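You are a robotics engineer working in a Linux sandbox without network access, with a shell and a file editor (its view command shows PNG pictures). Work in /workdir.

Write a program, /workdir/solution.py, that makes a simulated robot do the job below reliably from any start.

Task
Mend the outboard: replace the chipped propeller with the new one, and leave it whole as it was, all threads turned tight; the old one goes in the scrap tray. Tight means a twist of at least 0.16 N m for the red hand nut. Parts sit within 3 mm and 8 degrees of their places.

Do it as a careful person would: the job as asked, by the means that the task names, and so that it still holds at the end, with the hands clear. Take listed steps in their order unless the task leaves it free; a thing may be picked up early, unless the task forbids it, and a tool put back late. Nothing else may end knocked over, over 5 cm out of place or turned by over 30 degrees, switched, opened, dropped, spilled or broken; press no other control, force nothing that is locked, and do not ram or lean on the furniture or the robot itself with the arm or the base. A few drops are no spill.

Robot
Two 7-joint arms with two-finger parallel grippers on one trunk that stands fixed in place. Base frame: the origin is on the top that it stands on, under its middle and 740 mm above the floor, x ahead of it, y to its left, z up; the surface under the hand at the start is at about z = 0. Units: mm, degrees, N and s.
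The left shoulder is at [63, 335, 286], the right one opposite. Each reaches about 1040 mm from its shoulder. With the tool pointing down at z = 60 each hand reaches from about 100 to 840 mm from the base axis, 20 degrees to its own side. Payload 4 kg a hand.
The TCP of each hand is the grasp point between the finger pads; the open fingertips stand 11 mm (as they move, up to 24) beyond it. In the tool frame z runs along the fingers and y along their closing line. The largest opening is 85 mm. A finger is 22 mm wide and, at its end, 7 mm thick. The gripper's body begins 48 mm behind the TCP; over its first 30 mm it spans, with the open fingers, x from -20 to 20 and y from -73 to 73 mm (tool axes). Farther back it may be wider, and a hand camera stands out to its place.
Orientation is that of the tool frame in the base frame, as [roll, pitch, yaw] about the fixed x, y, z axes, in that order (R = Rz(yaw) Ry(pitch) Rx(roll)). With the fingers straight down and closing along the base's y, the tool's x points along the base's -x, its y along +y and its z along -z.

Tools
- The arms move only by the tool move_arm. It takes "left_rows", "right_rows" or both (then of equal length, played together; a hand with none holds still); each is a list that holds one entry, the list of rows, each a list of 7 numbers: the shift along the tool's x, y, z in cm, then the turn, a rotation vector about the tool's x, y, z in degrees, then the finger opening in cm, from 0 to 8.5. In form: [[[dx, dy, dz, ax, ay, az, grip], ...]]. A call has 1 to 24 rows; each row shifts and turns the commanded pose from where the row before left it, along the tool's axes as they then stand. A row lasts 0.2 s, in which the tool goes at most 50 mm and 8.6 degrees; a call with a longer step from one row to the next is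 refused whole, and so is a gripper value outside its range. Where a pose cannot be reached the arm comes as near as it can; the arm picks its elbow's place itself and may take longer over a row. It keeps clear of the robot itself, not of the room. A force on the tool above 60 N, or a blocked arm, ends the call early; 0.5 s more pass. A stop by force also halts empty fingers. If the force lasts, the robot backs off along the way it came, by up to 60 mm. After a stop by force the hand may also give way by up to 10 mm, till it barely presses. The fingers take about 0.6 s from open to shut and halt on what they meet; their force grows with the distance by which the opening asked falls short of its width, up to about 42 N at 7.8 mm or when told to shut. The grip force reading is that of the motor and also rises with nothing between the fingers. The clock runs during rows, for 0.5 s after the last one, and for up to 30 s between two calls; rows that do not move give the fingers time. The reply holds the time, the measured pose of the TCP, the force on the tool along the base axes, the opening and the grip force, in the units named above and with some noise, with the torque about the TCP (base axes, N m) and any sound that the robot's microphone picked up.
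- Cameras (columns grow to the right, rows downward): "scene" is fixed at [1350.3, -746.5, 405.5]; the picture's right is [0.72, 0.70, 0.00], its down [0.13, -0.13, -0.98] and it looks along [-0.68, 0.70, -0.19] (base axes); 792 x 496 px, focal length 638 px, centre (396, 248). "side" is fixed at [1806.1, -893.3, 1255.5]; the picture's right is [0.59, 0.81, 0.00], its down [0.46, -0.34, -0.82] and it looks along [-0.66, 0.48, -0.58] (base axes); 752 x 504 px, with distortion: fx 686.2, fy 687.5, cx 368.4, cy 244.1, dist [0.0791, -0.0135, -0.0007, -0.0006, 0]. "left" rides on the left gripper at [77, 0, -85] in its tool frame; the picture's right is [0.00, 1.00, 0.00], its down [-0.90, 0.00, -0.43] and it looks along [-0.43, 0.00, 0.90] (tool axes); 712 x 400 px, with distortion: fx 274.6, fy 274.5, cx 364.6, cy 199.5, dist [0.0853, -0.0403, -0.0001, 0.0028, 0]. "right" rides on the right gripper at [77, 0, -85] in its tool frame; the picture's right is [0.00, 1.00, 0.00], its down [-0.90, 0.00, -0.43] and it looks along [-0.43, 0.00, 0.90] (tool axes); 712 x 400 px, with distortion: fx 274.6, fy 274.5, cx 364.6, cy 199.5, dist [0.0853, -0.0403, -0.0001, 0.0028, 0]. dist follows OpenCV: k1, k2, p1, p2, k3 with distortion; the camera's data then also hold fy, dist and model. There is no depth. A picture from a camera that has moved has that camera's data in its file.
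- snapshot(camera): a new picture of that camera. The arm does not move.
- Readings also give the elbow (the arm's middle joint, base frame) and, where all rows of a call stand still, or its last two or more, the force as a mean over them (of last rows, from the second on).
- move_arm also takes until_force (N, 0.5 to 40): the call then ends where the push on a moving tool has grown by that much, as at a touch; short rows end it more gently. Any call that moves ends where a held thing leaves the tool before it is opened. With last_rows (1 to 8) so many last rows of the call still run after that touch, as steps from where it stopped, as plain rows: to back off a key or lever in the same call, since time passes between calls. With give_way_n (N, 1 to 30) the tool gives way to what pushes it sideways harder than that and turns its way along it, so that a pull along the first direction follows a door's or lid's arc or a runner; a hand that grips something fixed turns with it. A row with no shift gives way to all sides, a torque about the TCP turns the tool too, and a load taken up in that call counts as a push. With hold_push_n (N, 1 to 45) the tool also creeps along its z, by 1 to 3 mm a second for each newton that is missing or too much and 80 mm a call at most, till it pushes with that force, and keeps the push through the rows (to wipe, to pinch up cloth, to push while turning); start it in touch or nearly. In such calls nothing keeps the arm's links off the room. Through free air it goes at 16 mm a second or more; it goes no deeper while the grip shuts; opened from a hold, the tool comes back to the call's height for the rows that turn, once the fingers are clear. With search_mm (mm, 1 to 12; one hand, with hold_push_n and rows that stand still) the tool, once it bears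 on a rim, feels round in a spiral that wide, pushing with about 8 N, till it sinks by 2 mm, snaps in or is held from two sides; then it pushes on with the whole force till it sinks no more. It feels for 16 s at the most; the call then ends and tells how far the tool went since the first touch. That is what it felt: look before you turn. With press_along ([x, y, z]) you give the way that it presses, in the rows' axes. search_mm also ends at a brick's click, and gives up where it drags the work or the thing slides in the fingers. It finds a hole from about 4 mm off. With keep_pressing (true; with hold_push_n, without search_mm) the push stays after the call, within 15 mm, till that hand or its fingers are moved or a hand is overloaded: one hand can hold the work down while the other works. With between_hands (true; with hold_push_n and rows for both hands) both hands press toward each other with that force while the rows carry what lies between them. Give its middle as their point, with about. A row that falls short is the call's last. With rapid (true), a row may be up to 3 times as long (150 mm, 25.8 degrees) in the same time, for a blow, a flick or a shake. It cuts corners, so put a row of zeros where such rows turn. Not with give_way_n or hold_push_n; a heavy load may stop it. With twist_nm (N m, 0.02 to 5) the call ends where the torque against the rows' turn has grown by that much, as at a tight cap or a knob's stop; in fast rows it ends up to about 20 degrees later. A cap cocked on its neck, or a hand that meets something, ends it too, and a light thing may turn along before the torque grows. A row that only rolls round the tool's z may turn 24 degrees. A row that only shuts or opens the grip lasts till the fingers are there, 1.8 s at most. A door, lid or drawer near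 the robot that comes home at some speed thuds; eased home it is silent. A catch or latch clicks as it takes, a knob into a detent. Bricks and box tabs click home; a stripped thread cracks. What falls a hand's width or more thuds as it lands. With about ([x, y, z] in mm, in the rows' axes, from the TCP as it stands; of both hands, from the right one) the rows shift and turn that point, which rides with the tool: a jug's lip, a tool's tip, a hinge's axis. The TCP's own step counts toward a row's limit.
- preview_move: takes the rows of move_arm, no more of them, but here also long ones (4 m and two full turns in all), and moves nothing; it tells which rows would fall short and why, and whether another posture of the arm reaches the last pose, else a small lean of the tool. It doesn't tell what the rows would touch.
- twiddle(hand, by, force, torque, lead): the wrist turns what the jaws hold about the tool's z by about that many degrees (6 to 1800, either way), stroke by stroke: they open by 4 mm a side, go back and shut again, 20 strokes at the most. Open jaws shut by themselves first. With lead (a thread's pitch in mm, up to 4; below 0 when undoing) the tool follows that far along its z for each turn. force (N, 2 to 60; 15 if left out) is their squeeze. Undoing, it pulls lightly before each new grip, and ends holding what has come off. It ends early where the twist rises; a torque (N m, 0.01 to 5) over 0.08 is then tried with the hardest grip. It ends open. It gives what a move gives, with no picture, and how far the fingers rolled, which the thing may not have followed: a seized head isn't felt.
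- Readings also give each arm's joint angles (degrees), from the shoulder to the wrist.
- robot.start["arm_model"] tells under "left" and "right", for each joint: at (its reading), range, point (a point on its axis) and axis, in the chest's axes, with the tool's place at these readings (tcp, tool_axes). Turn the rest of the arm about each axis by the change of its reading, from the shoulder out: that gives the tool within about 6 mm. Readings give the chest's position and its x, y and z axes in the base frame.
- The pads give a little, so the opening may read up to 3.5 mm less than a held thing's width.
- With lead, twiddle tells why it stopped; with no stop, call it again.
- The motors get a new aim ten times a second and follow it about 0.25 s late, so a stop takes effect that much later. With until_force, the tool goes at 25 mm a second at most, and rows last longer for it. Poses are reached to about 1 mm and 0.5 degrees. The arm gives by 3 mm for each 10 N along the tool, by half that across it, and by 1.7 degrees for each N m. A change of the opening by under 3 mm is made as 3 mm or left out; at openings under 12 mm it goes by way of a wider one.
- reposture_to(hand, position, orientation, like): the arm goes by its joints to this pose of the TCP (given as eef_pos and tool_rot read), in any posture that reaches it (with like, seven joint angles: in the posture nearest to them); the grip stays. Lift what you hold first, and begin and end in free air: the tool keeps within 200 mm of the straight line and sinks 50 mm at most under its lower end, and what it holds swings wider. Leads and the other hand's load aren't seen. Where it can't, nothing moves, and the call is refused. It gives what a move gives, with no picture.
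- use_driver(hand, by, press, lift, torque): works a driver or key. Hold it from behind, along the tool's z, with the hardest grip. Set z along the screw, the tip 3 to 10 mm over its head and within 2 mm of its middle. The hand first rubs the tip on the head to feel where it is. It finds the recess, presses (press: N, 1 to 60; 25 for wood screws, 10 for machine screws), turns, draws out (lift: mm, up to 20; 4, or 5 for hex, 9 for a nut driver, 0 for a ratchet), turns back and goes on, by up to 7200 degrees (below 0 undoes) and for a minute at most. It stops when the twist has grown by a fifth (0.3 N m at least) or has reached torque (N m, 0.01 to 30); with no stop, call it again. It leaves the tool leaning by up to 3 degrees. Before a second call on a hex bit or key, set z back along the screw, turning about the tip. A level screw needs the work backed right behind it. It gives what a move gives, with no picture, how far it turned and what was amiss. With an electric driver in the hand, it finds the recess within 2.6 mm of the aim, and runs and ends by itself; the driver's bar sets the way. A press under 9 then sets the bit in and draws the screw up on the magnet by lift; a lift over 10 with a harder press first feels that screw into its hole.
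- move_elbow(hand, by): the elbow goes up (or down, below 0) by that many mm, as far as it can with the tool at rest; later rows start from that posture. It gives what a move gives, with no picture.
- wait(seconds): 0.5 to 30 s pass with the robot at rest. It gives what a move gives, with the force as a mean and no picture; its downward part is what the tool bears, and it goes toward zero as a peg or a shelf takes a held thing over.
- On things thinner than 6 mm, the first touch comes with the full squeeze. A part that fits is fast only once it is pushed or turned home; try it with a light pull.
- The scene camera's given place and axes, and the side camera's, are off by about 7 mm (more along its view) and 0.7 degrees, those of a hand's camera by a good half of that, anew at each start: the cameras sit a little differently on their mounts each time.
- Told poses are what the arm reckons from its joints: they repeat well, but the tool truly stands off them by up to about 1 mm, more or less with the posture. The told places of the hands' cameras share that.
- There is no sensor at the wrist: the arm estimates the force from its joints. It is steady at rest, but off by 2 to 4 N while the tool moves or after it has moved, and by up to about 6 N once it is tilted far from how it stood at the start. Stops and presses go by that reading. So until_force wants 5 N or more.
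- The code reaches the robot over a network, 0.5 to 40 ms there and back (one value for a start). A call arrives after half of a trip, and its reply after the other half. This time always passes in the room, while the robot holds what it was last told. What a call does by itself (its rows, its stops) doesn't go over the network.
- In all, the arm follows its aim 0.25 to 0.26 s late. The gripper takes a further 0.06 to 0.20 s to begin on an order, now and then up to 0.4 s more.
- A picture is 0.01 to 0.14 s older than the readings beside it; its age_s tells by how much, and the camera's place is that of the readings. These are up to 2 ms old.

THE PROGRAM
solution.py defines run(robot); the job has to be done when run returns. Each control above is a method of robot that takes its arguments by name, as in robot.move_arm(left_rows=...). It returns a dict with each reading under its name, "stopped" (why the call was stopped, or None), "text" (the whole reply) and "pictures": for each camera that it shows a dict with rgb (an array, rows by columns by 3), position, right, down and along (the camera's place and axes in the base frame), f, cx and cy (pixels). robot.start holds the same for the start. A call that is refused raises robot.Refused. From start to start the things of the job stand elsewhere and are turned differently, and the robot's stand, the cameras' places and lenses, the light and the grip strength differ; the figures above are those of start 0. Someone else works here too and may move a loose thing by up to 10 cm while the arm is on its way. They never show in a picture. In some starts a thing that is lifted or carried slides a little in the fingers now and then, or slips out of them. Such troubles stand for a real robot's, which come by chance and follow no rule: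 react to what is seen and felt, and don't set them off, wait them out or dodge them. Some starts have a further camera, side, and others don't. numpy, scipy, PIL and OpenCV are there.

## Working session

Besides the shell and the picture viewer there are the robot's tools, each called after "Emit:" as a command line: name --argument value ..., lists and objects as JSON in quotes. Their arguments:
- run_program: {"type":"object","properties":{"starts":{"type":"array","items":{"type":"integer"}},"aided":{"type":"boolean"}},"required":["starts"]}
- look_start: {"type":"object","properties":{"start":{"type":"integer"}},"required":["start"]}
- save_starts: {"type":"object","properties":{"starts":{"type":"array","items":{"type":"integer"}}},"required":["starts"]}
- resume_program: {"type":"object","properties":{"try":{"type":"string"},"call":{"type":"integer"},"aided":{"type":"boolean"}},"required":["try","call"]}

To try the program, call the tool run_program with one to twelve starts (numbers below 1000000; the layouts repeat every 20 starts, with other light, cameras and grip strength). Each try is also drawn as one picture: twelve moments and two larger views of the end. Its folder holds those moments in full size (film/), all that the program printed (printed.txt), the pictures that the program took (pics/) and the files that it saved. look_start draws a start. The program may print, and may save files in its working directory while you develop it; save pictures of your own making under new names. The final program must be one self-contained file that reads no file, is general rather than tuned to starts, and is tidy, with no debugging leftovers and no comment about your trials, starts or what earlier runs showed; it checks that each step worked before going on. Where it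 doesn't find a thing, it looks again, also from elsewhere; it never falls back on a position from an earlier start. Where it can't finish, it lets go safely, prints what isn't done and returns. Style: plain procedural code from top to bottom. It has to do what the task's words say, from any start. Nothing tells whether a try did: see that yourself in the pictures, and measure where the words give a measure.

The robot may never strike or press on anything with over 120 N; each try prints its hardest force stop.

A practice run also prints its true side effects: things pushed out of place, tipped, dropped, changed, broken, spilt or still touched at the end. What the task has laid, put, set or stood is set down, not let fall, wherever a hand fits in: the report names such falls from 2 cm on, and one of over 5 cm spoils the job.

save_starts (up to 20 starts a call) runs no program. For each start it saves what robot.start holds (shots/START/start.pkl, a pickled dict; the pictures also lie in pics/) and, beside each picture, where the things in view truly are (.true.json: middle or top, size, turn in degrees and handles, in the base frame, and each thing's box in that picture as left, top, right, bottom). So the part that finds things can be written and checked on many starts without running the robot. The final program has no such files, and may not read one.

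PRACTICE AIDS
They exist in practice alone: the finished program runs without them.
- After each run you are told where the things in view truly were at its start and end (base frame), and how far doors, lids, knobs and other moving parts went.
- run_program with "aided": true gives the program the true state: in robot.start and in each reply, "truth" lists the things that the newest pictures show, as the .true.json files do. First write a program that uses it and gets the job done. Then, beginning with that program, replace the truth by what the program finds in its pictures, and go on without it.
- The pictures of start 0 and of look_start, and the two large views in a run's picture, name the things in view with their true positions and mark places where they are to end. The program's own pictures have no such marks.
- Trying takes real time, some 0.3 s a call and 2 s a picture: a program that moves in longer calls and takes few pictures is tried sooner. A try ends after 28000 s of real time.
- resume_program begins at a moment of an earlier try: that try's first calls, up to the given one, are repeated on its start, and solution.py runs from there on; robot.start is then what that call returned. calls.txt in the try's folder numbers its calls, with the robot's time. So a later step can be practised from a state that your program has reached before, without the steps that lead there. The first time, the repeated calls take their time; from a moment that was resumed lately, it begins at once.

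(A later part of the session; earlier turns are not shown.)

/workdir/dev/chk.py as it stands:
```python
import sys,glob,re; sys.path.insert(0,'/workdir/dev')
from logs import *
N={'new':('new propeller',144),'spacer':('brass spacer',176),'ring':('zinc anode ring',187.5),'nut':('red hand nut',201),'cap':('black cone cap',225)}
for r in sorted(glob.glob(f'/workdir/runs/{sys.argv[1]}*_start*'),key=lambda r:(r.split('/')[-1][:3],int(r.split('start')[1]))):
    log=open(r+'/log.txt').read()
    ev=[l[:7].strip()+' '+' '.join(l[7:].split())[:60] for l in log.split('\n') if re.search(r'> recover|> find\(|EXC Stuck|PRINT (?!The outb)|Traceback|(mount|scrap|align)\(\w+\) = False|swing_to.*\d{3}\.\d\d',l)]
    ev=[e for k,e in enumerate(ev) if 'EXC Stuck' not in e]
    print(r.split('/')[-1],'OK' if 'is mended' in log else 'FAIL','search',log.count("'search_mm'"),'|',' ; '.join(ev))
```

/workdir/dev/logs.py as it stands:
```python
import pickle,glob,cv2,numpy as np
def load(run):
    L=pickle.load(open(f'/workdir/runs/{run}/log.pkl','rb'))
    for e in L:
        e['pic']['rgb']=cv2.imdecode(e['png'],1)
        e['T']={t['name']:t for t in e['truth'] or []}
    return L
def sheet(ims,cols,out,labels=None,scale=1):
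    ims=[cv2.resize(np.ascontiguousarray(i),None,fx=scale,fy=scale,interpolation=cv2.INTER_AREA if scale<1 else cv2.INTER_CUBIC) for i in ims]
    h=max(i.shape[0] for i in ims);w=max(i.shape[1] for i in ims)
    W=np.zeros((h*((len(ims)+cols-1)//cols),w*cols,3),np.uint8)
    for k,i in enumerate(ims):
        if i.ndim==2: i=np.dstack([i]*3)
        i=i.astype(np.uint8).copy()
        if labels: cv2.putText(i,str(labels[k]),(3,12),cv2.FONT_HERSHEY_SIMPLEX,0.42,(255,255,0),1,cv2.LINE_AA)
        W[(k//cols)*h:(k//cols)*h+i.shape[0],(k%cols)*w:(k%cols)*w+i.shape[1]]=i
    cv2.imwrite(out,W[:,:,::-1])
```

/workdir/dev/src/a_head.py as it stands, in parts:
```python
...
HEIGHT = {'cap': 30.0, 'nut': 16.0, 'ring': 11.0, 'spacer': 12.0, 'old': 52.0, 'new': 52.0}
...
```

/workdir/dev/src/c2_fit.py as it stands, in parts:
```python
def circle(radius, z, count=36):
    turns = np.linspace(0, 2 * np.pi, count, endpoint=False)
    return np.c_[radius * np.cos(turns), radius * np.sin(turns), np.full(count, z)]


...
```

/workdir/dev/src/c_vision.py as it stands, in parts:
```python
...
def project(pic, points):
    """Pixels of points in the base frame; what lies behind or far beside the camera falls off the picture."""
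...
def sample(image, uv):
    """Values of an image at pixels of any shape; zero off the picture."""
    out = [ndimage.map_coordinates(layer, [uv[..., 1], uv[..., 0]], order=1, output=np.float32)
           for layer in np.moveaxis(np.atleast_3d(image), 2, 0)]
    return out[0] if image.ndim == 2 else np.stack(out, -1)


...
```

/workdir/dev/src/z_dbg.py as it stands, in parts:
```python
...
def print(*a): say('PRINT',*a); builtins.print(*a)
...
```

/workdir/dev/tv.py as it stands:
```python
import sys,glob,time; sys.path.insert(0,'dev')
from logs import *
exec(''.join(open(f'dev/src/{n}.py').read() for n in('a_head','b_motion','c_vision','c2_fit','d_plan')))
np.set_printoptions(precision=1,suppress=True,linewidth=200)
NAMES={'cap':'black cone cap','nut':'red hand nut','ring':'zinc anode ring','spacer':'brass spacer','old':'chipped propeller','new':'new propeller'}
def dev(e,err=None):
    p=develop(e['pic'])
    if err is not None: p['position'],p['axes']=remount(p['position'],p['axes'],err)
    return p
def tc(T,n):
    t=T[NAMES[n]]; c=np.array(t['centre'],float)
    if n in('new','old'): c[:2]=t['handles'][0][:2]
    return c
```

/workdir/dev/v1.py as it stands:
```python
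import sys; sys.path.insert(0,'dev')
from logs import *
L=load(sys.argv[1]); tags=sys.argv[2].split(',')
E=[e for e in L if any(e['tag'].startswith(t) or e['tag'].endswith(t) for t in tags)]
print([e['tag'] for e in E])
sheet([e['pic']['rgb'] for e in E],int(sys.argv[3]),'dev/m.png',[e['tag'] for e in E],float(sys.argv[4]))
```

Emit:
run_program --starts '[30,31,32,33,34,35,36,37,38,39,24,22]' --aided true

```text
start 30: the program ran to its end; ended at 565 s after 321 calls; force stops 0; side effects: none; picture: runs/023_start30/film.png
truly, at the start (base frame, mm): new propeller middle [316.0, 321.0, 26.0], turned 178.0 degrees; brass spacer middle [280.0, 100.0, 176.0], turned -90.0 degrees; zinc anode ring middle [280.0, 100.0, 188.0], turned -90.0 degrees; red hand nut middle [280.0, 100.0, 201.0], turned -90.0 degrees; black cone cap middle [280.0, 100.0, 225.0], turned -90.0 degrees; chipped propeller middle [266.0, 96.0, 144.0], turned -90.0 degrees; scrap tray top [280.0, -163.0, 4.0], turned -101.0 degrees
truly, at the end (base frame, mm): new propeller middle [284.0, 114.0, 144.0], turned 150.0 degrees; brass spacer middle [279.0, 100.0, 176.0], turned -91.0 degrees; zinc anode ring middle [280.0, 100.0, 188.0], turned -90.0 degrees; red hand nut middle [280.0, 100.0, 201.0], turned 165.0 degrees; black cone cap middle [280.0, 100.0, 225.0], turned -90.0 degrees; chipped propeller middle [269.0, -162.0, 30.0], turned -111.0 degrees; scrap tray top [280.0, -163.0, 4.0], turned -101.0 degrees
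The outboard is mended.

start 31: the program ran to its end; ended at 576 s after 323 calls; force stops 0; side effects: none; picture: runs/023_start31/film.png
truly, at the start (base frame, mm): new propeller middle [228.0, 7.0, 26.0], turned -61.0 degrees; brass spacer middle [600.0, -20.0, 176.0], turned 0.0 degrees; zinc anode ring middle [600.0, -20.0, 188.0], turned 0.0 degrees; red hand nut middle [600.0, -20.0, 201.0], turned 0.0 degrees; black cone cap middle [600.0, -20.0, 225.0], turned 0.0 degrees; chipped propeller middle [604.0, -34.0, 144.0], turned 0.0 degrees; scrap tray top [934.0, -86.0, 4.0], turned 33.0 degrees; gear oil bottle middle [420.0, 360.0, 96.0], turned 0.0 degrees; marine grease tub middle [300.0, 340.0, 40.0], turned 0.0 degrees
truly, at the end (base frame, mm): new propeller middle [587.0, -17.0, 144.0], turned -120.0 degrees; brass spacer middle [601.0, -20.0, 176.0], turned 0.0 degrees; zinc anode ring middle [600.0, -21.0, 188.0], turned 0.0 degrees; red hand nut middle [600.0, -20.0, 201.0], turned -88.0 degrees; black cone cap middle [600.0, -20.0, 225.0], turned 30.0 degrees; chipped propeller middle [934.0, -101.0, 30.0], turned 0.0 degrees; scrap tray top [934.0, -86.0, 4.0], turned 33.0 degrees; gear oil bottle middle [420.0, 360.0, 96.0], turned 0.0 degrees; marine grease tub middle [300.0, 340.0, 40.0], turned 0.0 degrees
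The outboard is mended.

start 32: the program ran to its end; ended at 579 s after 313 calls; force stops 0; side effects: none; picture: runs/023_start32/film.png
truly, at the start (base frame, mm): new propeller middle [196.0, 172.0, 26.0], turned -120.0 degrees; brass spacer middle [600.0, 30.0, 176.0], turned 0.0 degrees; zinc anode ring middle [600.0, 30.0, 188.0], turned 0.0 degrees; red hand nut middle [600.0, 30.0, 201.0], turned 0.0 degrees; black cone cap middle [600.0, 30.0, 225.0], turned 0.0 degrees; chipped propeller middle [604.0, 16.0, 144.0], turned 0.0 degrees; scrap tray top [862.0, -62.0, 4.0], turned -14.0 degrees; peg basket middle [240.0, -230.0, 20.0], turned -9.0 degrees; gear oil bottle middle [420.0, 410.0, 96.0], turned 0.0 degrees
truly, at the end (base frame, mm): new propeller middle [586.0, 35.0, 144.0], turned -121.0 degrees; brass spacer middle [600.0, 30.0, 176.0], turned 0.0 degrees; zinc anode ring middle [600.0, 31.0, 188.0], turned 0.0 degrees; red hand nut middle [600.0, 30.0, 201.0], turned -79.0 degrees; black cone cap middle [600.0, 30.0, 225.0], turned 0.0 degrees; chipped propeller middle [858.0, -75.0, 30.0], turned -27.0 degrees; scrap tray top [862.0, -62.0, 4.0], turned -14.0 degrees; gear oil bottle middle [420.0, 410.0, 96.0], turned 0.0 degrees; marine grease tub middle [300.0, 390.0, 40.0], turned 0.0 degrees
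The outboard is mended.

start 33: the program ran to its end; ended at 558 s after 310 calls; force stops 0; side effects: none; picture: runs/023_start33/film.png
truly, at the start (base frame, mm): new propeller middle [381.0, 467.0, 26.0], turned 107.0 degrees; brass spacer middle [330.0, 250.0, 176.0], turned -90.0 degrees; zinc anode ring middle [330.0, 250.0, 188.0], turned -90.0 degrees; red hand nut middle [330.0, 250.0, 201.0], turned -90.0 degrees; black cone cap middle [330.0, 250.0, 225.0], turned -90.0 degrees; chipped propeller middle [316.0, 246.0, 144.0], turned -90.0 degrees; scrap tray top [221.0, -40.0, 4.0], turned -74.0 degrees; leaflet middle [620.0, -54.0, 133.0], turned -97.0 degrees
truly, at the end (base frame, mm): new propeller middle [341.0, 240.0, 144.0], turned 29.0 degrees; brass spacer middle [331.0, 250.0, 176.0], turned -90.0 degrees; zinc anode ring middle [331.0, 250.0, 188.0], turned -120.0 degrees; red hand nut middle [330.0, 250.0, 201.0], turned -179.0 degrees; black cone cap middle [330.0, 250.0, 225.0], turned -89.0 degrees; chipped propeller middle [210.0, -29.0, 30.0], turned -142.0 degrees; scrap tray top [221.0, -40.0, 4.0], turned -74.0 degrees
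The outboard is mended.

start 34: the program ran to its end; ended at 573 s after 325 calls; force stops 0; side effects: none; picture: runs/023_start34/film.png
truly, at the start (base frame, mm): new propeller middle [308.0, 479.0, 26.0], turned -96.0 degrees; brass spacer middle [330.0, 250.0, 176.0], turned -90.0 degrees; zinc anode ring middle [330.0, 250.0, 188.0], turned -90.0 degrees; red hand nut middle [330.0, 250.0, 201.0], turned -90.0 degrees; black cone cap middle [330.0, 250.0, 225.0], turned -90.0 degrees; chipped propeller middle [316.0, 246.0, 144.0], turned -90.0 degrees; scrap tray top [254.0, -75.0, 4.0], turned -112.0 degrees; leaflet middle [559.0, -127.0, 133.0], turned -89.0 degrees
truly, at the end (base frame, mm): new propeller middle [334.0, 263.0, 144.0], turned 150.0 degrees; brass spacer middle [330.0, 250.0, 176.0], turned -90.0 degrees; zinc anode ring middle [331.0, 250.0, 188.0], turned -91.0 degrees; red hand nut middle [330.0, 250.0, 201.0], turned 150.0 degrees; black cone cap middle [330.0, 250.0, 225.0], turned -82.0 degrees; chipped propeller middle [245.0, -69.0, 30.0], turned -139.0 degrees; scrap tray top [254.0, -75.0, 4.0], turned -112.0 degrees
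The outboard is mended.

start 35: the program ran to its end; ended at 565 s after 322 calls; force stops 0; side effects: none; picture: runs/023_start35/film.png
truly, at the start (base frame, mm): new propeller middle [501.0, -190.0, 26.0], turned -87.0 degrees; brass spacer middle [550.0, 30.0, 176.0], turned 0.0 degrees; zinc anode ring middle [550.0, 30.0, 188.0], turned 0.0 degrees; red hand nut middle [550.0, 30.0, 201.0], turned 0.0 degrees; black cone cap middle [550.0, 30.0, 225.0], turned 0.0 degrees; chipped propeller middle [554.0, 16.0, 144.0], turned 0.0 degrees; scrap tray top [843.0, -23.0, 4.0], turned 19.0 degrees; gear oil bottle middle [370.0, 410.0, 96.0], turned 0.0 degrees; peg basket middle [190.0, -230.0, 20.0], turned -9.0 degrees
truly, at the end (base frame, mm): new propeller middle [536.0, 34.0, 144.0], turned -121.0 degrees; brass spacer middle [550.0, 30.0, 176.0], turned 0.0 degrees; zinc anode ring middle [549.0, 30.0, 188.0], turned 0.0 degrees; red hand nut middle [550.0, 30.0, 201.0], turned -90.0 degrees; black cone cap middle [550.0, 30.0, 225.0], turned 29.0 degrees; chipped propeller middle [840.0, -36.0, 30.0], turned -23.0 degrees; scrap tray top [843.0, -23.0, 4.0], turned 19.0 degrees; gear oil bottle middle [370.0, 410.0, 96.0], turned 0.0 degrees; marine grease tub middle [250.0, 390.0, 40.0], turned 0.0 degrees
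The outboard is mended.

start 36: the program ran to its end; ended at 570 s after 319 calls; force stops 0; side effects: none; picture: runs/023_start36/film.png
truly, at the start (base frame, mm): new propeller middle [292.0, -98.0, 26.0], turned -24.0 degrees; brass spacer middle [550.0, -70.0, 176.0], turned 0.0 degrees; zinc anode ring middle [550.0, -70.0, 188.0], turned 0.0 degrees; red hand nut middle [550.0, -70.0, 201.0], turned 0.0 degrees; black cone cap middle [550.0, -70.0, 225.0], turned 0.0 degrees; chipped propeller middle [554.0, -84.0, 144.0], turned 0.0 degrees; scrap tray top [814.0, -48.0, 4.0], turned 21.0 degrees; gear oil bottle middle [370.0, 310.0, 96.0], turned 0.0 degrees; marine grease tub middle [250.0, 290.0, 40.0], turned 0.0 degrees
truly, at the end (base frame, mm): new propeller middle [536.0, -67.0, 144.0], turned -121.0 degrees; brass spacer middle [549.0, -70.0, 176.0], turned 0.0 degrees; zinc anode ring middle [549.0, -70.0, 188.0], turned 0.0 degrees; red hand nut middle [550.0, -70.0, 201.0], turned -88.0 degrees; black cone cap middle [550.0, -70.0, 225.0], turned 0.0 degrees; chipped propeller middle [816.0, -62.0, 30.0], turned 6.0 degrees; scrap tray top [814.0, -48.0, 4.0], turned 21.0 degrees; gear oil bottle middle [370.0, 310.0, 96.0], turned 0.0 degrees
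The outboard is mended.

start 37: the program ran to its end; ended at 578 s after 333 calls; force stops 0; side effects: none; picture: runs/023_start37/film.png
truly, at the start (base frame, mm): new propeller middle [418.0, 42.0, 26.0], turned -178.0 degrees; brass spacer middle [600.0, -70.0, 176.0], turned 0.0 degrees; zinc anode ring middle [600.0, -70.0, 188.0], turned 0.0 degrees; red hand nut middle [600.0, -70.0, 201.0], turned 0.0 degrees; black cone cap middle [600.0, -70.0, 225.0], turned 0.0 degrees; chipped propeller middle [604.0, -84.0, 144.0], turned 0.0 degrees; scrap tray top [888.0, -55.0, 4.0], turned -6.0 degrees; gear oil bottle middle [420.0, 310.0, 96.0], turned 0.0 degrees; marine grease tub middle [300.0, 290.0, 40.0], turned 0.0 degrees; peg basket middle [240.0, -330.0, 20.0], turned -9.0 degrees
truly, at the end (base frame, mm): new propeller middle [610.0, -60.0, 144.0], turned 121.0 degrees; brass spacer middle [601.0, -70.0, 176.0], turned 1.0 degrees; zinc anode ring middle [600.0, -70.0, 188.0], turned 0.0 degrees; red hand nut middle [600.0, -70.0, 201.0], turned -88.0 degrees; black cone cap middle [600.0, -70.0, 225.0], turned 23.0 degrees; chipped propeller middle [888.0, -70.0, 30.0], turned 3.0 degrees; scrap tray top [888.0, -55.0, 4.0], turned -6.0 degrees; gear oil bottle middle [420.0, 310.0, 96.0], turned 0.0 degrees; marine grease tub middle [300.0, 290.0, 40.0], turned 0.0 degrees
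The outboard is mended.

start 38: the program ran to its end; ended at 575 s after 336 calls; force stops 0; side effects: none; picture: runs/023_start38/film.png
truly, at the start (base frame, mm): new propeller middle [367.0, 462.0, 26.0], turned 84.0 degrees; brass spacer middle [330.0, 150.0, 176.0], turned -90.0 degrees; zinc anode ring middle [330.0, 150.0, 188.0], turned -90.0 degrees; red hand nut middle [330.0, 150.0, 201.0], turned -90.0 degrees; black cone cap middle [330.0, 150.0, 225.0], turned -90.0 degrees; chipped propeller middle [316.0, 146.0, 144.0], turned -90.0 degrees; scrap tray top [275.0, -122.0, 4.0], turned -110.0 degrees
truly, at the end (base frame, mm): new propeller middle [339.0, 140.0, 144.0], turned 29.0 degrees; brass spacer middle [330.0, 150.0, 176.0], turned -90.0 degrees; zinc anode ring middle [330.0, 150.0, 188.0], turned -90.0 degrees; red hand nut middle [330.0, 150.0, 201.0], turned -120.0 degrees; black cone cap middle [399.0, 182.0, 28.0], turned 140.0 degrees; chipped propeller middle [263.0, -122.0, 30.0], turned -109.0 degrees; scrap tray top [275.0, -122.0, 4.0], turned -110.0 degrees
Stopped: no hand gets at the cone cap
Not done: press on the cone cap

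start 39: the program ran to its end; ended at 451 s after 273 calls; force stops 0; side effects: none; picture: runs/023_start39/film.png
truly, at the start (base frame, mm): new propeller middle [398.0, 509.0, 26.0], turned -127.0 degrees; brass spacer middle [330.0, 250.0, 176.0], turned -90.0 degrees; zinc anode ring middle [330.0, 250.0, 188.0], turned -90.0 degrees; red hand nut middle [330.0, 250.0, 201.0], turned -90.0 degrees; black cone cap middle [330.0, 250.0, 225.0], turned -90.0 degrees; chipped propeller middle [316.0, 246.0, 144.0], turned -90.0 degrees; scrap tray top [239.0, -39.0, 4.0], turned -65.0 degrees
truly, at the end (base frame, mm): new propeller middle [333.0, 263.0, 144.0], turned 150.0 degrees; brass spacer middle [330.0, 250.0, 176.0], turned -122.0 degrees; zinc anode ring middle [261.0, 550.0, 6.0], turned -27.0 degrees; red hand nut middle [550.0, 420.0, 8.0], turned -152.0 degrees; black cone cap middle [431.0, 50.0, 15.0], turned -109.0 degrees; chipped propeller middle [228.0, -32.0, 30.0], turned -139.0 degrees; scrap tray top [239.0, -39.0, 4.0], turned -65.0 degrees
Stopped: it failed again and again
Not done: put on the spacer; put on the anode ring; align the new propeller; screw on the hand nut; press on the cone cap

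start 24: the program ran to its end; ended at 213 s after 110 calls; force stops 0; side effects: none; picture: runs/023_start24/film.png
truly, at the start (base frame, mm): new propeller middle [247.0, 571.0, 26.0], turned -144.0 degrees; brass spacer middle [230.0, 250.0, 176.0], turned -90.0 degrees; zinc anode ring middle [230.0, 250.0, 188.0], turned -90.0 degrees; red hand nut middle [230.0, 250.0, 201.0], turned -90.0 degrees; black cone cap middle [230.0, 250.0, 225.0], turned -90.0 degrees; chipped propeller middle [216.0, 246.0, 144.0], turned -90.0 degrees; scrap tray top [231.0, 9.0, 4.0], turned -94.0 degrees; leaflet middle [545.0, -116.0, 133.0], turned -86.0 degrees
truly, at the end (base frame, mm): new propeller middle [246.0, 571.0, 26.0], turned -139.0 degrees; brass spacer middle [230.0, 250.0, 176.0], turned -90.0 degrees; zinc anode ring middle [230.0, 250.0, 188.0], turned -90.0 degrees; red hand nut middle [412.0, 552.0, 8.0], turned 15.0 degrees; black cone cap middle [375.0, 500.0, 15.0], turned -53.0 degrees; chipped propeller middle [216.0, 246.0, 144.0], turned -90.0 degrees; scrap tray top [231.0, 9.0, 4.0], turned -94.0 degrees
Stopped: the hand nut was not found again
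Not done: take off the hand nut; take off the anode ring; take off the spacer; scrap the chipped propeller; put on the new propeller; put on the spacer; put on the anode ring; align the new propeller; screw on the hand nut; press on the cone cap

start 22: the program ran to its end; ended at 560 s after 306 calls; force stops 0; side effects: none; picture: runs/023_start22/film.png
truly, at the start (base frame, mm): new propeller middle [408.0, -108.0, 26.0], turned -79.0 degrees; brass spacer middle [600.0, -20.0, 176.0], turned 0.0 degrees; zinc anode ring middle [600.0, -20.0, 188.0], turned 0.0 degrees; red hand nut middle [600.0, -20.0, 201.0], turned 0.0 degrees; black cone cap middle [600.0, -20.0, 225.0], turned 0.0 degrees; chipped propeller middle [604.0, -34.0, 144.0], turned 0.0 degrees; scrap tray top [848.0, -92.0, 4.0], turned -6.0 degrees; gear oil bottle middle [420.0, 360.0, 96.0], turned 0.0 degrees; peg basket middle [240.0, -280.0, 20.0], turned -9.0 degrees; marine grease tub middle [300.0, 340.0, 40.0], turned 0.0 degrees
truly, at the end (base frame, mm): new propeller middle [586.0, -17.0, 144.0], turned -120.0 degrees; brass spacer middle [600.0, -20.0, 176.0], turned 1.0 degrees; zinc anode ring middle [599.0, -20.0, 188.0], turned 0.0 degrees; red hand nut middle [600.0, -20.0, 201.0], turned -90.0 degrees; black cone cap middle [600.0, -20.0, 225.0], turned -1.0 degrees; chipped propeller middle [850.0, -105.0, 30.0], turned 1.0 degrees; scrap tray top [848.0, -92.0, 4.0], turned -6.0 degrees; gear oil bottle middle [420.0, 360.0, 96.0], turned 0.0 degrees; marine grease tub middle [300.0, 340.0, 40.0], turned 0.0 degrees
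The outboard is mended.
```

```bash
cd /workdir; python dev/chk.py 023; tail -25 runs/023_start38/log.txt | cut -c1-260; echo; tail -25 runs/023_start24/log.txt | cut -c1-260
```

```text
023_start22 OK search 0 | 
023_start24 FAIL search 0 | 187.7 > recover(nut) ; 189.9 > find(nut [362.9, 313.3, 242.8]) ; PRINT S topped: the hand nut was not found again ; PRINT N ot done: take off the hand nut; take off the anode ring; tak
023_start30 OK search 0 | 
023_start31 OK search 0 | 
023_start32 OK search 0 | 381.0 > find(nut [400.0, -70.0, 8.0])
023_start33 OK search 2 | 
023_start34 OK search 0 | 526.1 > find(cap [470.0, 450.0, 15.0])
023_start35 OK search 2 | 
023_start36 OK search 0 | 526.1 > find(cap [683.5, -250.0, 15.0])
023_start37 OK search 1 | 80.7 > recover(cap) ; 83.2 > find(cap [399.8, -179.7, 137.9])
023_start38 FAIL search 0 | 561.1 > recover(cap) ; 563.4 > find(cap [418.9, 248.8, 266.2]) ; PRINT S topped: no hand gets at the cone cap ; PRINT N ot done: press on the cone cap
023_start39 FAIL search 0 | 330.8 < mount(spacer) = False | l [329.2,249.6,251.7] [45,0] F[-0. ; 352.6 < mount(spacer) = False | l [329.9,249.4,252.0] [45,0] F[0.4 ; 375.8 < mount(spacer) = False | l [329.2,249.4,251.6] [45,0] F[0.0 ; 401.9 < mount(spacer) = False | l [329.8,249.2,252.7] [45,0] F[0.1 ; 424.7 < mount(spacer) = False | l [330.0,249.9,252.8] [45,0] F[0.7 ; 446.3 < mount(spacer) = False | l [330.3,248.8,251.9] [45,0] F[-0. ; PRINT S topped: it failed again and again ; PRINT N ot done: put on the spacer; put on the anode ring; align the
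 550.9   < locate(pic cap [460.0, 350.0, 15.0] 14) = {at=[461.6, 350.4, 15.0] yaw=None match=0.58} |  T[460.0,349.0,15.0] y-42.0 t0
 554.5   < locate(pic cap [461.6, 350.4, 15.0] 7) = {at=[460.7, 350.2, 15.0] yaw=None match=0.55} |  T[460.0,349.0,15.0] y-42.0 t0
 554.5  < approach(cap 2.86 0.00) = True | l [461.1,350.2,25.3] [2,0] F[3.2,-1.1,1.7] Tz0.09 gap52.0 j[28,46,47,116,-52,41,49] T[460.0,349.0,15.0] y-42.0 t0
 555.7  < shut_on(cap) = None | l [461.5,349.9,25.8] [2,0] F[3.1,-1.1,1.6] Tz-0.03 gap28.0 j[28,46,47,116,-52,41,49] T[460.0,350.0,15.0] y-42.0 t0
 558.1      call325 move_elbow {'hand': 'left', 'by': 200} STOP: ['left hand out of reach, approached as far as the arm can: row 1'] l [461.6,350.2,55.9] [3,0] F[2.9,0.2,2.6] Tz0.12 gap28.0 j[14,36,24,115,-25,35,25] T[460.0,350.0,45.0] y-42.0 t0
 561.1      call326 move_arm {} STOP:stopped in row 13 (left hand): the held thing left the tool; the commanded pose is now the ['heard: thud'] l [418.9,248.8,266.2] [-18,0] F[1.6,0.4,0.1] Tz0.1 gap0.0 j[33,11,24,103,-4,67,10] T[384.0,176.0,27.0] y71.0 t113
 561.1   < travel([331.1, 149.3, 262.3] -45.36) = EXC Lost  | l [418.9,248.8,266.2] [-18,0] F[1.6,0.4,0.1] Tz0.1 gap0.0 j[33,11,24,103,-4,67,10] T[384.0,176.0,27.0] y71.0 t113
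 561.1  < thread_on(cap) = EXC Lost  | l [418.9,248.8,266.2] [-18,0] F[1.6,0.4,0.1] Tz0.1 gap0.0 j[33,11,24,103,-4,67,10] T[384.0,176.0,27.0] y71.0 t113
 561.1 < mount(cap) = EXC Lost  | l [418.9,248.8,266.2] [-18,0] F[1.6,0.4,0.1] Tz0.1 gap0.0 j[33,11,24,103,-4,67,10] T[384.0,176.0,27.0] y71.0 t113
 561.1 > recover(cap)
 563.4  > find(cap [418.9, 248.8, 266.2])
 564.8    < travel([418.9, 248.8, 220.0] -12.75) = None | l [418.7,249.0,219.5] [-13,0] F[0.7,0.8,1.5] Tz0.07 gap85.2 j[31,14,23,109,-6,59,7] 
 564.8    < locate(pic cap [418.9, 248.8, 266.2] 130) = None |  T[399.0,182.0,28.0] y140.0 t90
 568.6    < travel([418.9, 248.8, 220.0] 67.25) = None | l [419.3,248.4,220.1] [67,0] F[3.3,-0.4,1.2] Tz0.07 gap85.2 j[43,16,39,109,-11,60,-67] 
 568.6    < locate(pic cap [418.9, 248.8, 266.2] 130) = {at=[400.8, 181.9, 27.0] yaw=None match=0.33} |  T[399.0,182.0,28.0] y140.0 t90
 568.6   < look_for(cap [418.9, 248.8, 266.2] 180) = True | l [419.3,248.4,220.1] [67,0] F[3.3,-0.4,1.2] Tz0.07 gap85.2 j[43,16,39,109,-11,60,-67] T[399.0,182.0,28.0] y140.0 t90
 568.6  < find(cap [418.9, 248.8, 266.2]) = None | l [419.3,248.4,220.1] [67,0] F[3.3,-0.4,1.2] Tz0.07 gap85.2 j[43,16,39,109,-11,60,-67] T[399.0,182.0,28.0] y140.0 t90
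 568.6 < recover(cap) = None | l [419.3,248.4,220.1] [67,0] F[3.3,-0.4,1.2] Tz0.07 gap85.2 j[43,16,39,109,-11,60,-67] T[399.0,182.0,28.0] y140.0 t90
 568.6 > mount(cap)
 568.6  < choose_grip(cap 0.00) = EXC Stuck no hand gets at the cone cap |  T[399.0,182.0,28.0] y140.0 t90
 568.6 < mount(cap) = EXC Stuck no hand gets at the cone cap | l [419.3,248.4,220.1] [67,0] F[3.3,-0.4,1.2] Tz0.07 gap85.2 j[43,16,39,109,-11,60,-67] T[399.0,182.0,28.0] y140.0 t90
PRINT Stopped: no hand gets at the cone cap
PRINT Not done: press on the cone cap
 571.9      call335 move_elbow {'hand': 'left', 'by': 200} STOP: ['left hand out of reach, approached as far as the arm can: row 1'] l [418.8,248.9,299.1] [67,0] F[1.6,1.8,-0.1] Tz-0.1 gap85.2 j[45,10,39,99,-7,73,-72] 
 575.0 < travel([300.0, 380.0, 480.0] 90.00) = None | l [300.3,380.5,480.4] [90,0] F[2.1,1.0,-0.1] Tz-0.17 gap85.2 j[42,-12,39,83,8,107,-91] 

  79.0     < travel([229.2, 249.5, 273.3] -105.00 0.00) = None | l [230.2,249.9,273.2] [-105,0] F[-0.7,-0.4,-0.7] Tz-0.07 gap57.7 j[14,-14,-8,125,-2,70,84] 
  82.5    < reach_shaft(nut -105.00) = None | l [229.2,249.4,218.5] [-105,0] F[-2.1,2.1,0.0] Tz-0.21 gap57.7 j[15,-10,-8,133,-2,57,83] T[230.0,250.0,201.0] y-90.0 t0
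 180.0   < unscrew() = None | l [229.6,249.8,234.6] [76,0] F[0.7,3.3,-1.0] Tz-0.12 gap33.3 j[-80,-44,-50,130,-32,83,-32] 
 180.7   < shut_on(nut) = None | l [229.6,249.8,234.6] [76,0] F[0.6,3.4,-0.9] Tz-0.1 gap33.3 j[-80,-44,-50,130,-32,83,-32] T[230.0,249.0,218.0] y-87.0 t0
 181.8  < take_off(nut 0.00) = None | l [229.0,249.1,262.0] [76,0] F[-2.3,2.2,-0.6] Tz-0.14 gap33.3 j[-78,-44,-47,126,-30,88,-34] T[229.0,249.0,246.0] y-87.0 t1
 181.8   < parking_spot(nut 0) = ({at=[440.0, 420.0, 8.0] yaw=None} 13.32) |  T[229.0,249.0,246.0] y-87.0 t1
 185.2      call96 move_elbow {'hand': 'left', 'by': 200} STOP: ['left hand out of reach, approached as far as the arm can: row 1'] l [228.8,249.3,262.1] [76,0] F[0.4,1.4,-1.3] Tz-0.14 gap33.3 j[-3,-14,-21,126,-5,68,-91] T[229.0,248.0,246.0] y-87.0 t1
 187.7      call97 move_arm {} STOP:stopped in row 11 (left hand): the held thing left the tool; the commanded pose is now the ['heard: thud'] l [362.9,313.3,242.8] [40,0] F[-1.7,0.8,1.5] Tz0.0 gap0.0 j[-6,4,-9,115,0,61,-43] T[383.0,533.0,21.0] y-31.0 t67
 187.7   < travel([440.4, 420.1, 134.6] 13.32 0) = EXC Lost  | l [362.9,313.3,242.8] [40,0] F[-1.7,0.8,1.5] Tz0.0 gap0.0 j[-6,4,-9,115,0,61,-43] T[383.0,533.0,21.0] y-31.0 t67
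 187.7  < park(nut) = EXC Lost  | l [362.9,313.3,242.8] [40,0] F[-1.7,0.8,1.5] Tz0.0 gap0.0 j[-6,4,-9,115,0,61,-43] T[383.0,533.0,21.0] y-31.0 t67
 187.7 < set_aside(nut) = EXC Lost  | l [362.9,313.3,242.8] [40,0] F[-1.7,0.8,1.5] Tz0.0 gap0.0 j[-6,4,-9,115,0,61,-43] T[383.0,533.0,21.0] y-31.0 t67
 187.7 > recover(nut)
 189.9  > find(nut [362.9, 313.3, 242.8])
 192.4    < travel([362.9, 313.3, 220.0] -3.16) = None | l [362.4,313.4,219.7] [-3,0] F[-1.0,1.5,1.9] Tz-0.06 gap85.3 j[-7,6,-11,118,1,57,-1] 
 192.4    < locate(pic nut [362.9, 313.3, 242.8] 130) = None |  T[412.0,552.0,8.0] y15.0 t0
 196.5    < travel([362.9, 313.3, 220.0] 76.84) = None | l [362.2,313.0,219.9] [77,0] F[-2.4,2.0,-0.7] Tz-0.02 gap85.3 j[-1,6,-4,118,0,56,-80] 
 196.5    < locate(pic nut [362.9, 313.3, 242.8] 130) = None |  T[412.0,552.0,8.0] y15.0 t0
 203.3    < travel([362.9, 313.3, 220.0] -83.16) = None | l [362.2,313.3,220.2] [-83,0] F[-2.2,0.3,1.9] Tz0.03 gap85.3 j[-12,6,-16,118,3,56,77] 
 203.3    < locate(pic nut [362.9, 313.3, 242.8] 130) = None |  T[412.0,552.0,8.0] y15.0 t0
 203.3   < look_for(nut [362.9, 313.3, 242.8] 180) = False | l [362.2,313.3,220.2] [-83,0] F[-2.2,0.3,1.9] Tz0.03 gap85.3 j[-12,6,-16,118,3,56,77] T[412.0,552.0,8.0] y15.0 t0
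 203.3  < find(nut [362.9, 313.3, 242.8]) = EXC Stuck the hand nut was not found again | l [362.2,313.3,220.2] [-83,0] F[-2.2,0.3,1.9] Tz0.03 gap85.3 j[-12,6,-16,118,3,56,77] T[412.0,552.0,8.0] y15.0 t0
 203.3 < recover(nut) = EXC Stuck the hand nut was not found again | l [362.2,313.3,220.2] [-83,0] F[-2.2,0.3,1.9] Tz0.03 gap85.3 j[-12,6,-16,118,3,56,77] T[412.0,552.0,8.0] y15.0 t0
PRINT Stopped: the hand nut was not found again
PRINT Not done: take off the hand nut; take off the anode ring; take off the spacer; scrap the chipped propeller; put on the new propeller; put on the spacer; put on the anode ring; align the new propeller; screw on the hand nut; press on the cone cap
 212.6 < travel([300.0, 380.0, 480.0] 90.00) = None | l [300.2,380.3,480.0] [90,0] F[-1.3,1.3,-1.1] Tz-0.11 gap85.3 j[-32,-8,-16,81,-2,106,-74] 
```

```bash
cd /workdir; grep -n "> mount(spacer" runs/023_start39/log.txt | head -1; awk '/> mount\(spacer/{f=1} f' runs/023_start39/log.txt | cut -c1-230 | head -50
```

```text
100: 302.5 > mount(spacer)
 302.5 > mount(spacer)
 302.5  < choose_grip(spacer 0.00) = (left -58.24 0.00) |  T[491.0,100.0,6.0] y-163.0 t0
 306.1   < travel([490.0, 100.0, 80.5] -58.24 0.00) = None | l [490.1,99.2,80.2] [-58,0] F[1.2,0.2,-0.6] Tz0.08 gap53.2 j[20,40,-12,95,11,46,21] 
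 306.1   < locate(pic spacer [490.0, 100.0, 6.0] 14) = {at=[490.3, 99.0, 6.0] yaw=None match=0.71} |  T[491.0,100.0,6.0] y-163.0 t0
 308.9   < locate(pic spacer [490.3, 99.0, 6.0] 7) = {at=[489.9, 99.5, 6.0] yaw=None match=0.67} |  T[491.0,100.0,6.0] y-163.0 t0
 311.0  < approach(spacer -58.24 0.00) = True | l [490.3,99.5,25.8] [-58,0] F[0.8,-0.6,0.3] Tz0.09 gap53.2 j[21,46,-11,97,12,38,20] T[491.0,100.0,6.0] y-163.0 t0
 312.6  < shut_on(spacer) = None | l [489.5,99.5,25.1] [-58,0] F[0.5,-0.1,0.8] Tz-0.16 gap28.9 j[21,46,-11,97,12,38,20] T[490.0,99.0,6.0] y-163.0 t1
 317.3   < travel([329.9, 249.1, 262.8] -15.16) = None | l [328.6,248.1,262.0] [-15,0] F[-0.1,0.1,-0.6] Tz0.07 gap28.9 j[10,0,-6,116,0,64,-2] T[329.0,248.0,243.0] y-120.0 t1
        fit spacer ([328.7, 247.6, 243.4] 0.45) T[329.0,248.0,243.0] y-120.0 t1
 324.6   < lower(195.80) = -0.70 | l [329.6,249.4,195.1] [-15,0] F[-0.8,2.8,2.1] Tz-0.01 gap28.9 j[10,5,-6,124,0,50,-2] T[330.0,249.0,176.0] y-120.0 t0
 324.6  < thread_on(spacer) = {at=[329.7, 249.2, 176.0] yaw=270.00 mounted=True loose=True} | l [329.6,249.4,195.1] [-15,0] F[-0.8,2.8,2.1] Tz-0.01 gap28.9 j[10,5,-6,124,0,50,-2] T[330.0,249.0,176.0] y-120.0 t0
 326.6  < release(spacer {at=[329.7, 249.2, 176.0] yaw=270.00 mounted=True loose=True}) = None | l [329.7,248.6,250.1] [-15,0] F[-0.7,0.8,-0.2] Tz-0.03 gap53.2 j[10,0,-7,117,0,62,-2] T[330.0,249.0,176.0] y-120.0 t0
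 327.9   < travel([329.7, 249.2, 252.0] -15.00) = None | l [330.5,249.1,252.1] [-15,0] F[-1.0,1.2,0.1] Tz-0.21 gap85.1 j[10,1,-6,117,0,63,-1] 
        fit spacer ([335.0, 246.4, 176.0] 0.07) T[330.0,249.0,176.0] y-120.0 t0
 330.8   < travel([329.7, 249.2, 252.0] 45.00) = None | l [329.2,249.6,251.7] [45,0] F[-0.6,0.0,0.3] Tz0.03 gap85.1 j[10,0,-6,117,0,62,-62] 
        fit spacer ([335.6, 253.1, 176.0] 0.05) T[330.0,249.0,176.0] y-120.0 t0
 330.8  < sits_on_shaft(spacer) = False | l [329.2,249.6,251.7] [45,0] F[-0.6,0.0,0.3] Tz0.03 gap85.1 j[10,0,-6,117,0,62,-62] T[330.0,249.0,176.0] y-120.0 t0
 330.8 < mount(spacer) = False | l [329.2,249.6,251.7] [45,0] F[-0.6,0.0,0.3] Tz0.03 gap85.1 j[10,0,-6,117,0,62,-62] T[330.0,249.0,176.0] y-120.0 t0
 330.8 > mount(spacer)
 333.8    < travel([329.7, 249.2, 261.0] -15.00 0.00) = None | l [329.5,248.5,261.0] [-15,0] F[0.5,0.5,0.4] Tz-0.14 gap53.2 j[10,0,-7,116,0,64,-2] 
 337.0   < reach_shaft(spacer -15.00 0.00) = None | l [329.5,249.3,194.6] [-15,0] F[0.3,0.0,1.1] Tz0.05 gap53.2 j[10,6,-7,124,1,50,-2] T[330.0,249.0,176.0] y-120.0 t0
 338.1   < shut_on(spacer) = None | l [329.5,249.4,194.6] [-15,0] F[0.4,0.7,1.1] Tz0.12 gap28.9 j[10,6,-6,124,1,50,-2] T[330.0,249.0,176.0] y-120.0 t0
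 339.8  < take_off(spacer 0.00) = None | l [329.7,249.1,262.4] [-15,0] F[-0.4,0.7,0.1] Tz-0.27 gap28.9 j[10,0,-6,116,0,64,-2] T[330.0,249.0,244.0] y-120.0 t0
 340.5   < travel([329.5, 249.2, 261.6] -15.20) = None | l [329.7,249.2,261.1] [-15,0] F[0.0,0.8,1.3] Tz-0.04 gap28.9 j[10,0,-7,116,0,65,-2] T[330.0,249.0,242.0] y-120.0 t1
        fit spacer ([329.6, 248.5, 242.9] 0.46) T[330.0,249.0,242.0] y-120.0 t1
 346.4   < lower(194.60) = 0.20 | l [329.4,249.2,194.8] [-15,0] F[-0.3,0.6,1.8] Tz-0.12 gap28.9 j[10,6,-7,124,1,50,-2] T[330.0,249.0,176.0] y-120.0 t0
 346.4  < thread_on(spacer) = {at=[329.7, 249.2, 176.0] yaw=270.00 mounted=True loose=True} | l [329.4,249.2,194.8] [-15,0] F[-0.3,0.6,1.8] Tz-0.12 gap28.9 j[10,6,-7,124,1,50,-2] T[330.0,249.0,176.0] y-120.0 t0
 348.4  < release(spacer {at=[329.7, 249.2, 176.0] yaw=270.00 mounted=True loose=True}) = None | l [329.1,249.3,249.8] [-15,0] F[-0.2,0.1,0.1] Tz-0.08 gap53.2 j[10,1,-7,117,0,62,-2] T[330.0,249.0,176.0] y-120.0 t0
 349.6   < travel([329.7, 249.2, 252.0] -15.00) = None | l [330.0,248.7,251.5] [-15,0] F[-0.6,-0.1,-0.2] Tz-0.14 gap85.1 j[10,1,-7,117,0,62,-2] 
        fit spacer ([335.7, 245.9, 176.0] 0.09) T[330.0,249.0,176.0] y-120.0 t0
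 352.6   < travel([329.7, 249.2, 252.0] 45.00) = None | l [329.9,249.4,252.0] [45,0] F[0.4,0.9,0.0] Tz-0.06 gap85.1 j[10,0,-6,117,0,62,-61] 
        fit spacer ([335.5, 252.5, 176.0] 0.04) T[330.0,249.0,176.0] y-120.0 t0
 352.6  < sits_on_shaft(spacer) = False | l [329.9,249.4,252.0] [45,0] F[0.4,0.9,0.0] Tz-0.06 gap85.1 j[10,0,-6,117,0,62,-61] T[330.0,249.0,176.0] y-120.0 t0
 352.6 < mount(spacer) = False | l [329.9,249.4,252.0] [45,0] F[0.4,0.9,0.0] Tz-0.06 gap85.1 j[10,0,-6,117,0,62,-61] T[330.0,249.0,176.0] y-120.0 t0
 352.6 > mount(spacer)
 355.5    < travel([329.7, 249.2, 261.0] -15.00 0.00) = None | l [329.8,249.3,260.9] [-15,0] F[-0.1,0.7,1.5] Tz-0.07 gap53.2 j[10,0,-6,116,0,64,-1] 
 360.1   < reach_shaft(spacer -15.00 0.00) = None | l [329.9,248.8,195.8] [-15,0] F[0.3,0.2,0.4] Tz-0.01 gap53.2 j[10,5,-7,124,0,50,-2] T[330.0,249.0,176.0] y-120.0 t0
 361.2   < shut_on(spacer) = None | l [329.5,249.1,195.8] [-15,0] F[0.4,0.5,1.3] Tz-0.04 gap28.9 j[10,5,-7,124,0,50,-2] T[330.0,249.0,176.0] y-120.0 t0
 362.9  < take_off(spacer 0.00) = None | l [330.0,249.0,262.9] [-15,0] F[0.3,0.5,-0.6] Tz-0.15 gap28.9 j[10,0,-7,116,0,64,-2] T[330.0,249.0,243.0] y-120.0 t0
 363.6   < travel([330.0, 249.1, 262.8] -14.60) = None | l [329.7,249.1,262.4] [-15,0] F[0.3,0.6,-0.6] Tz-0.15 gap28.9 j[10,0,-7,116,0,64,-2] T[330.0,249.0,243.0] y-120.0 t0
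        fit spacer ([329.1, 248.4, 242.2] 0.48) T[330.0,249.0,243.0] y-120.0 t0
 369.4   < lower(195.80) = 0.00 | l [330.1,249.1,195.8] [-15,0] F[-0.9,0.3,2.1] Tz-0.03 gap28.9 j[10,6,-7,124,1,51,-2] T[330.0,249.0,176.0] y-120.0 t0
 369.4  < thread_on(spacer) = {at=[329.7, 249.2, 176.0] yaw=270.00 mounted=True loose=True} | l [330.1,249.1,195.8] [-15,0] F[-0.9,0.3,2.1] Tz-0.03 gap28.9 j[10,6,-7,124,1,51,-2] T[330.0,249.0,176.0] y-120.0 t0
 371.6  < release(spacer {at=[329.7, 249.2, 176.0] yaw=270.00 mounted=True loose=True}) = None | l [329.4,248.6,250.9] [-15,0] F[-0.4,0.2,-0.1] Tz-0.14 gap53.2 j[10,0,-7,117,0,62,-2] T[330.0,249.0,176.0] y-120.0 t0
 372.9   < travel([329.7, 249.2, 252.0] -15.00) = None | l [330.2,249.2,251.7] [-15,0] F[-0.8,1.2,-0.2] Tz-0.15 gap85.1 j[10,1,-6,117,0,63,-1] 
        fit spacer ([334.9, 247.0, 176.0] 0.07) T[330.0,249.0,176.0] y-120.0 t0
 375.8   < travel([329.7, 249.2, 252.0] 45.00) = None | l [329.2,249.4,251.6] [45,0] F[0.0,0.2,-0.3] Tz-0.09 gap85.1 j[10,1,-6,117,0,62,-62] 
        fit spacer ([335.6, 253.2, 176.0] 0.07) T[330.0,249.0,176.0] y-120.0 t0
 375.8  < sits_on_shaft(spacer) = False | l [329.2,249.4,251.6] [45,0] F[0.0,0.2,-0.3] Tz-0.09 gap85.1 j[10,1,-6,117,0,62,-62] T[330.0,249.0,176.0] y-120.0 t0
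 375.8 < mount(spacer) = False | l [329.2,249.4,251.6] [45,0] F[0.0,0.2,-0.3] Tz-0.09 gap85.1 j[10,1,-6,117,0,62,-62] T[330.0,249.0,176.0] y-120.0 t0
```

```bash
cd /workdir; python dev/v1.py 023_start39 "sits_on_shaft" 2 1 | tail -1; python - <<'E'
import sys; sys.path.insert(0,'dev')
from logs import *
A=[e for e in load('023_start39') if e['tag'].startswith('sits_on_shaft spacer')][:2]
B=[e for e in load('023_start38') if e['tag'].startswith('look_for cap')][:2]
C=[e for e in load('023_start24') if e['tag'].startswith('look_for nut')][:2]
E=A+B+C
sheet([e['pic']['rgb'] for e in E],2,'dev/m.png',[e['tag'] for e in E],1)
E
```

```text
['sits_on_shaft new', 'sits_on_shaft spacer', 'sits_on_shaft spacer', 'sits_on_shaft spacer', 'sits_on_shaft spacer', 'sits_on_shaft spacer', 'sits_on_shaft spacer', 'sits_on_shaft spacer', 'sits_on_shaft spacer', 'sits_on_shaft spacer', 'sits_on_shaft spacer', 'sits_on_shaft spacer', 'sits_on_shaft spacer']
```

View /workdir/dev/m.png

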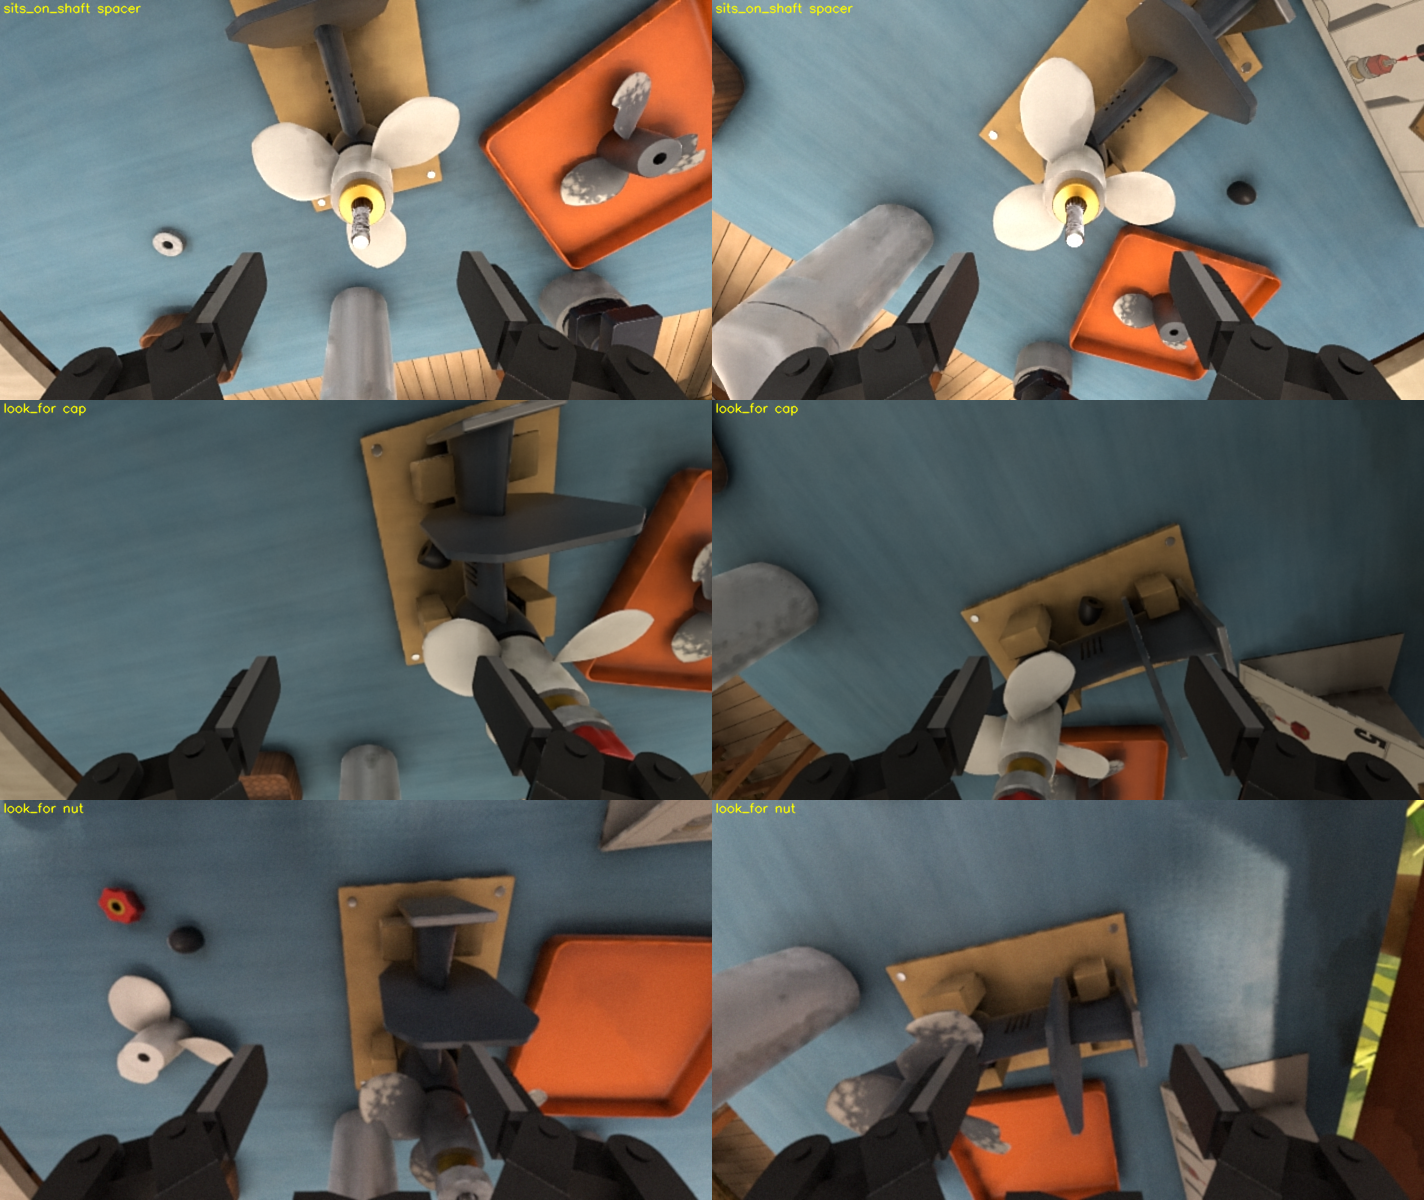

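```bash
cd /workdir; cat > dev/t14.py <<'E'
from tv import *
import os
runs=sorted(os.path.basename(r) for r in glob.glob('runs/02[23]_*'))
for n in ('spacer','ring','cap','nut','new','old'):
  rows=[]
  for r in runs:
    for e in load(r):
        if not (e['tag'].endswith(' '+n) and e['tag'].split()[0] in('sits_on_shaft','approach','note_sag')) and not (n=='old' and e['tag'].startswith('scrap')): continue
        if NAMES[n] not in e['T']: continue
        p=dev(e,e['mount']); c=tc(e['T'],n)
        rad={'spacer':11,'ring':14,'cap':6,'nut':12,'new':16,'old':16}[n]
        pts=c+circle(rad,HEIGHT[n]/2-(3 if n=='cap' else 0))
        uv=project(p,pts); rgb=np.exp(sample(p['tone'],uv))-20
        rows.append((sample(p[n],uv).mean(),r,e['tag'],np.median(rgb,0).round(0),np.median(sample(p['rgb'].astype(np.float32),uv),0).round(0)))
  rows.sort(key=lambda x:x[0]); print(n,len(rows)); seen=set()
  for x in rows:
    if (x[1],x[2]) in seen: continue
    seen.add((x[1],x[2])); print('  %.2f'%x[0],*x[1:])
    if len(seen)>=5: break
E
sed -i "s#sys.path.insert(0,'dev')#sys.path.insert(0,'/workdir/dev')#" dev/tv.py; PYTHONPATH=dev python dev/t14.py
```

```text
Traceback (most recent call last):
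  File "/workdir/dev/t14.py", line 1, in <module>
    from tv import *
  File "/workdir/dev/tv.py", line 2, in <module>
    from logs import *
  File "/workdir/dev/logs.py", line 1, in <module>
    import pickle,glob,cv2,numpy as np
ModuleNotFoundError: No module named 'cv2'
```

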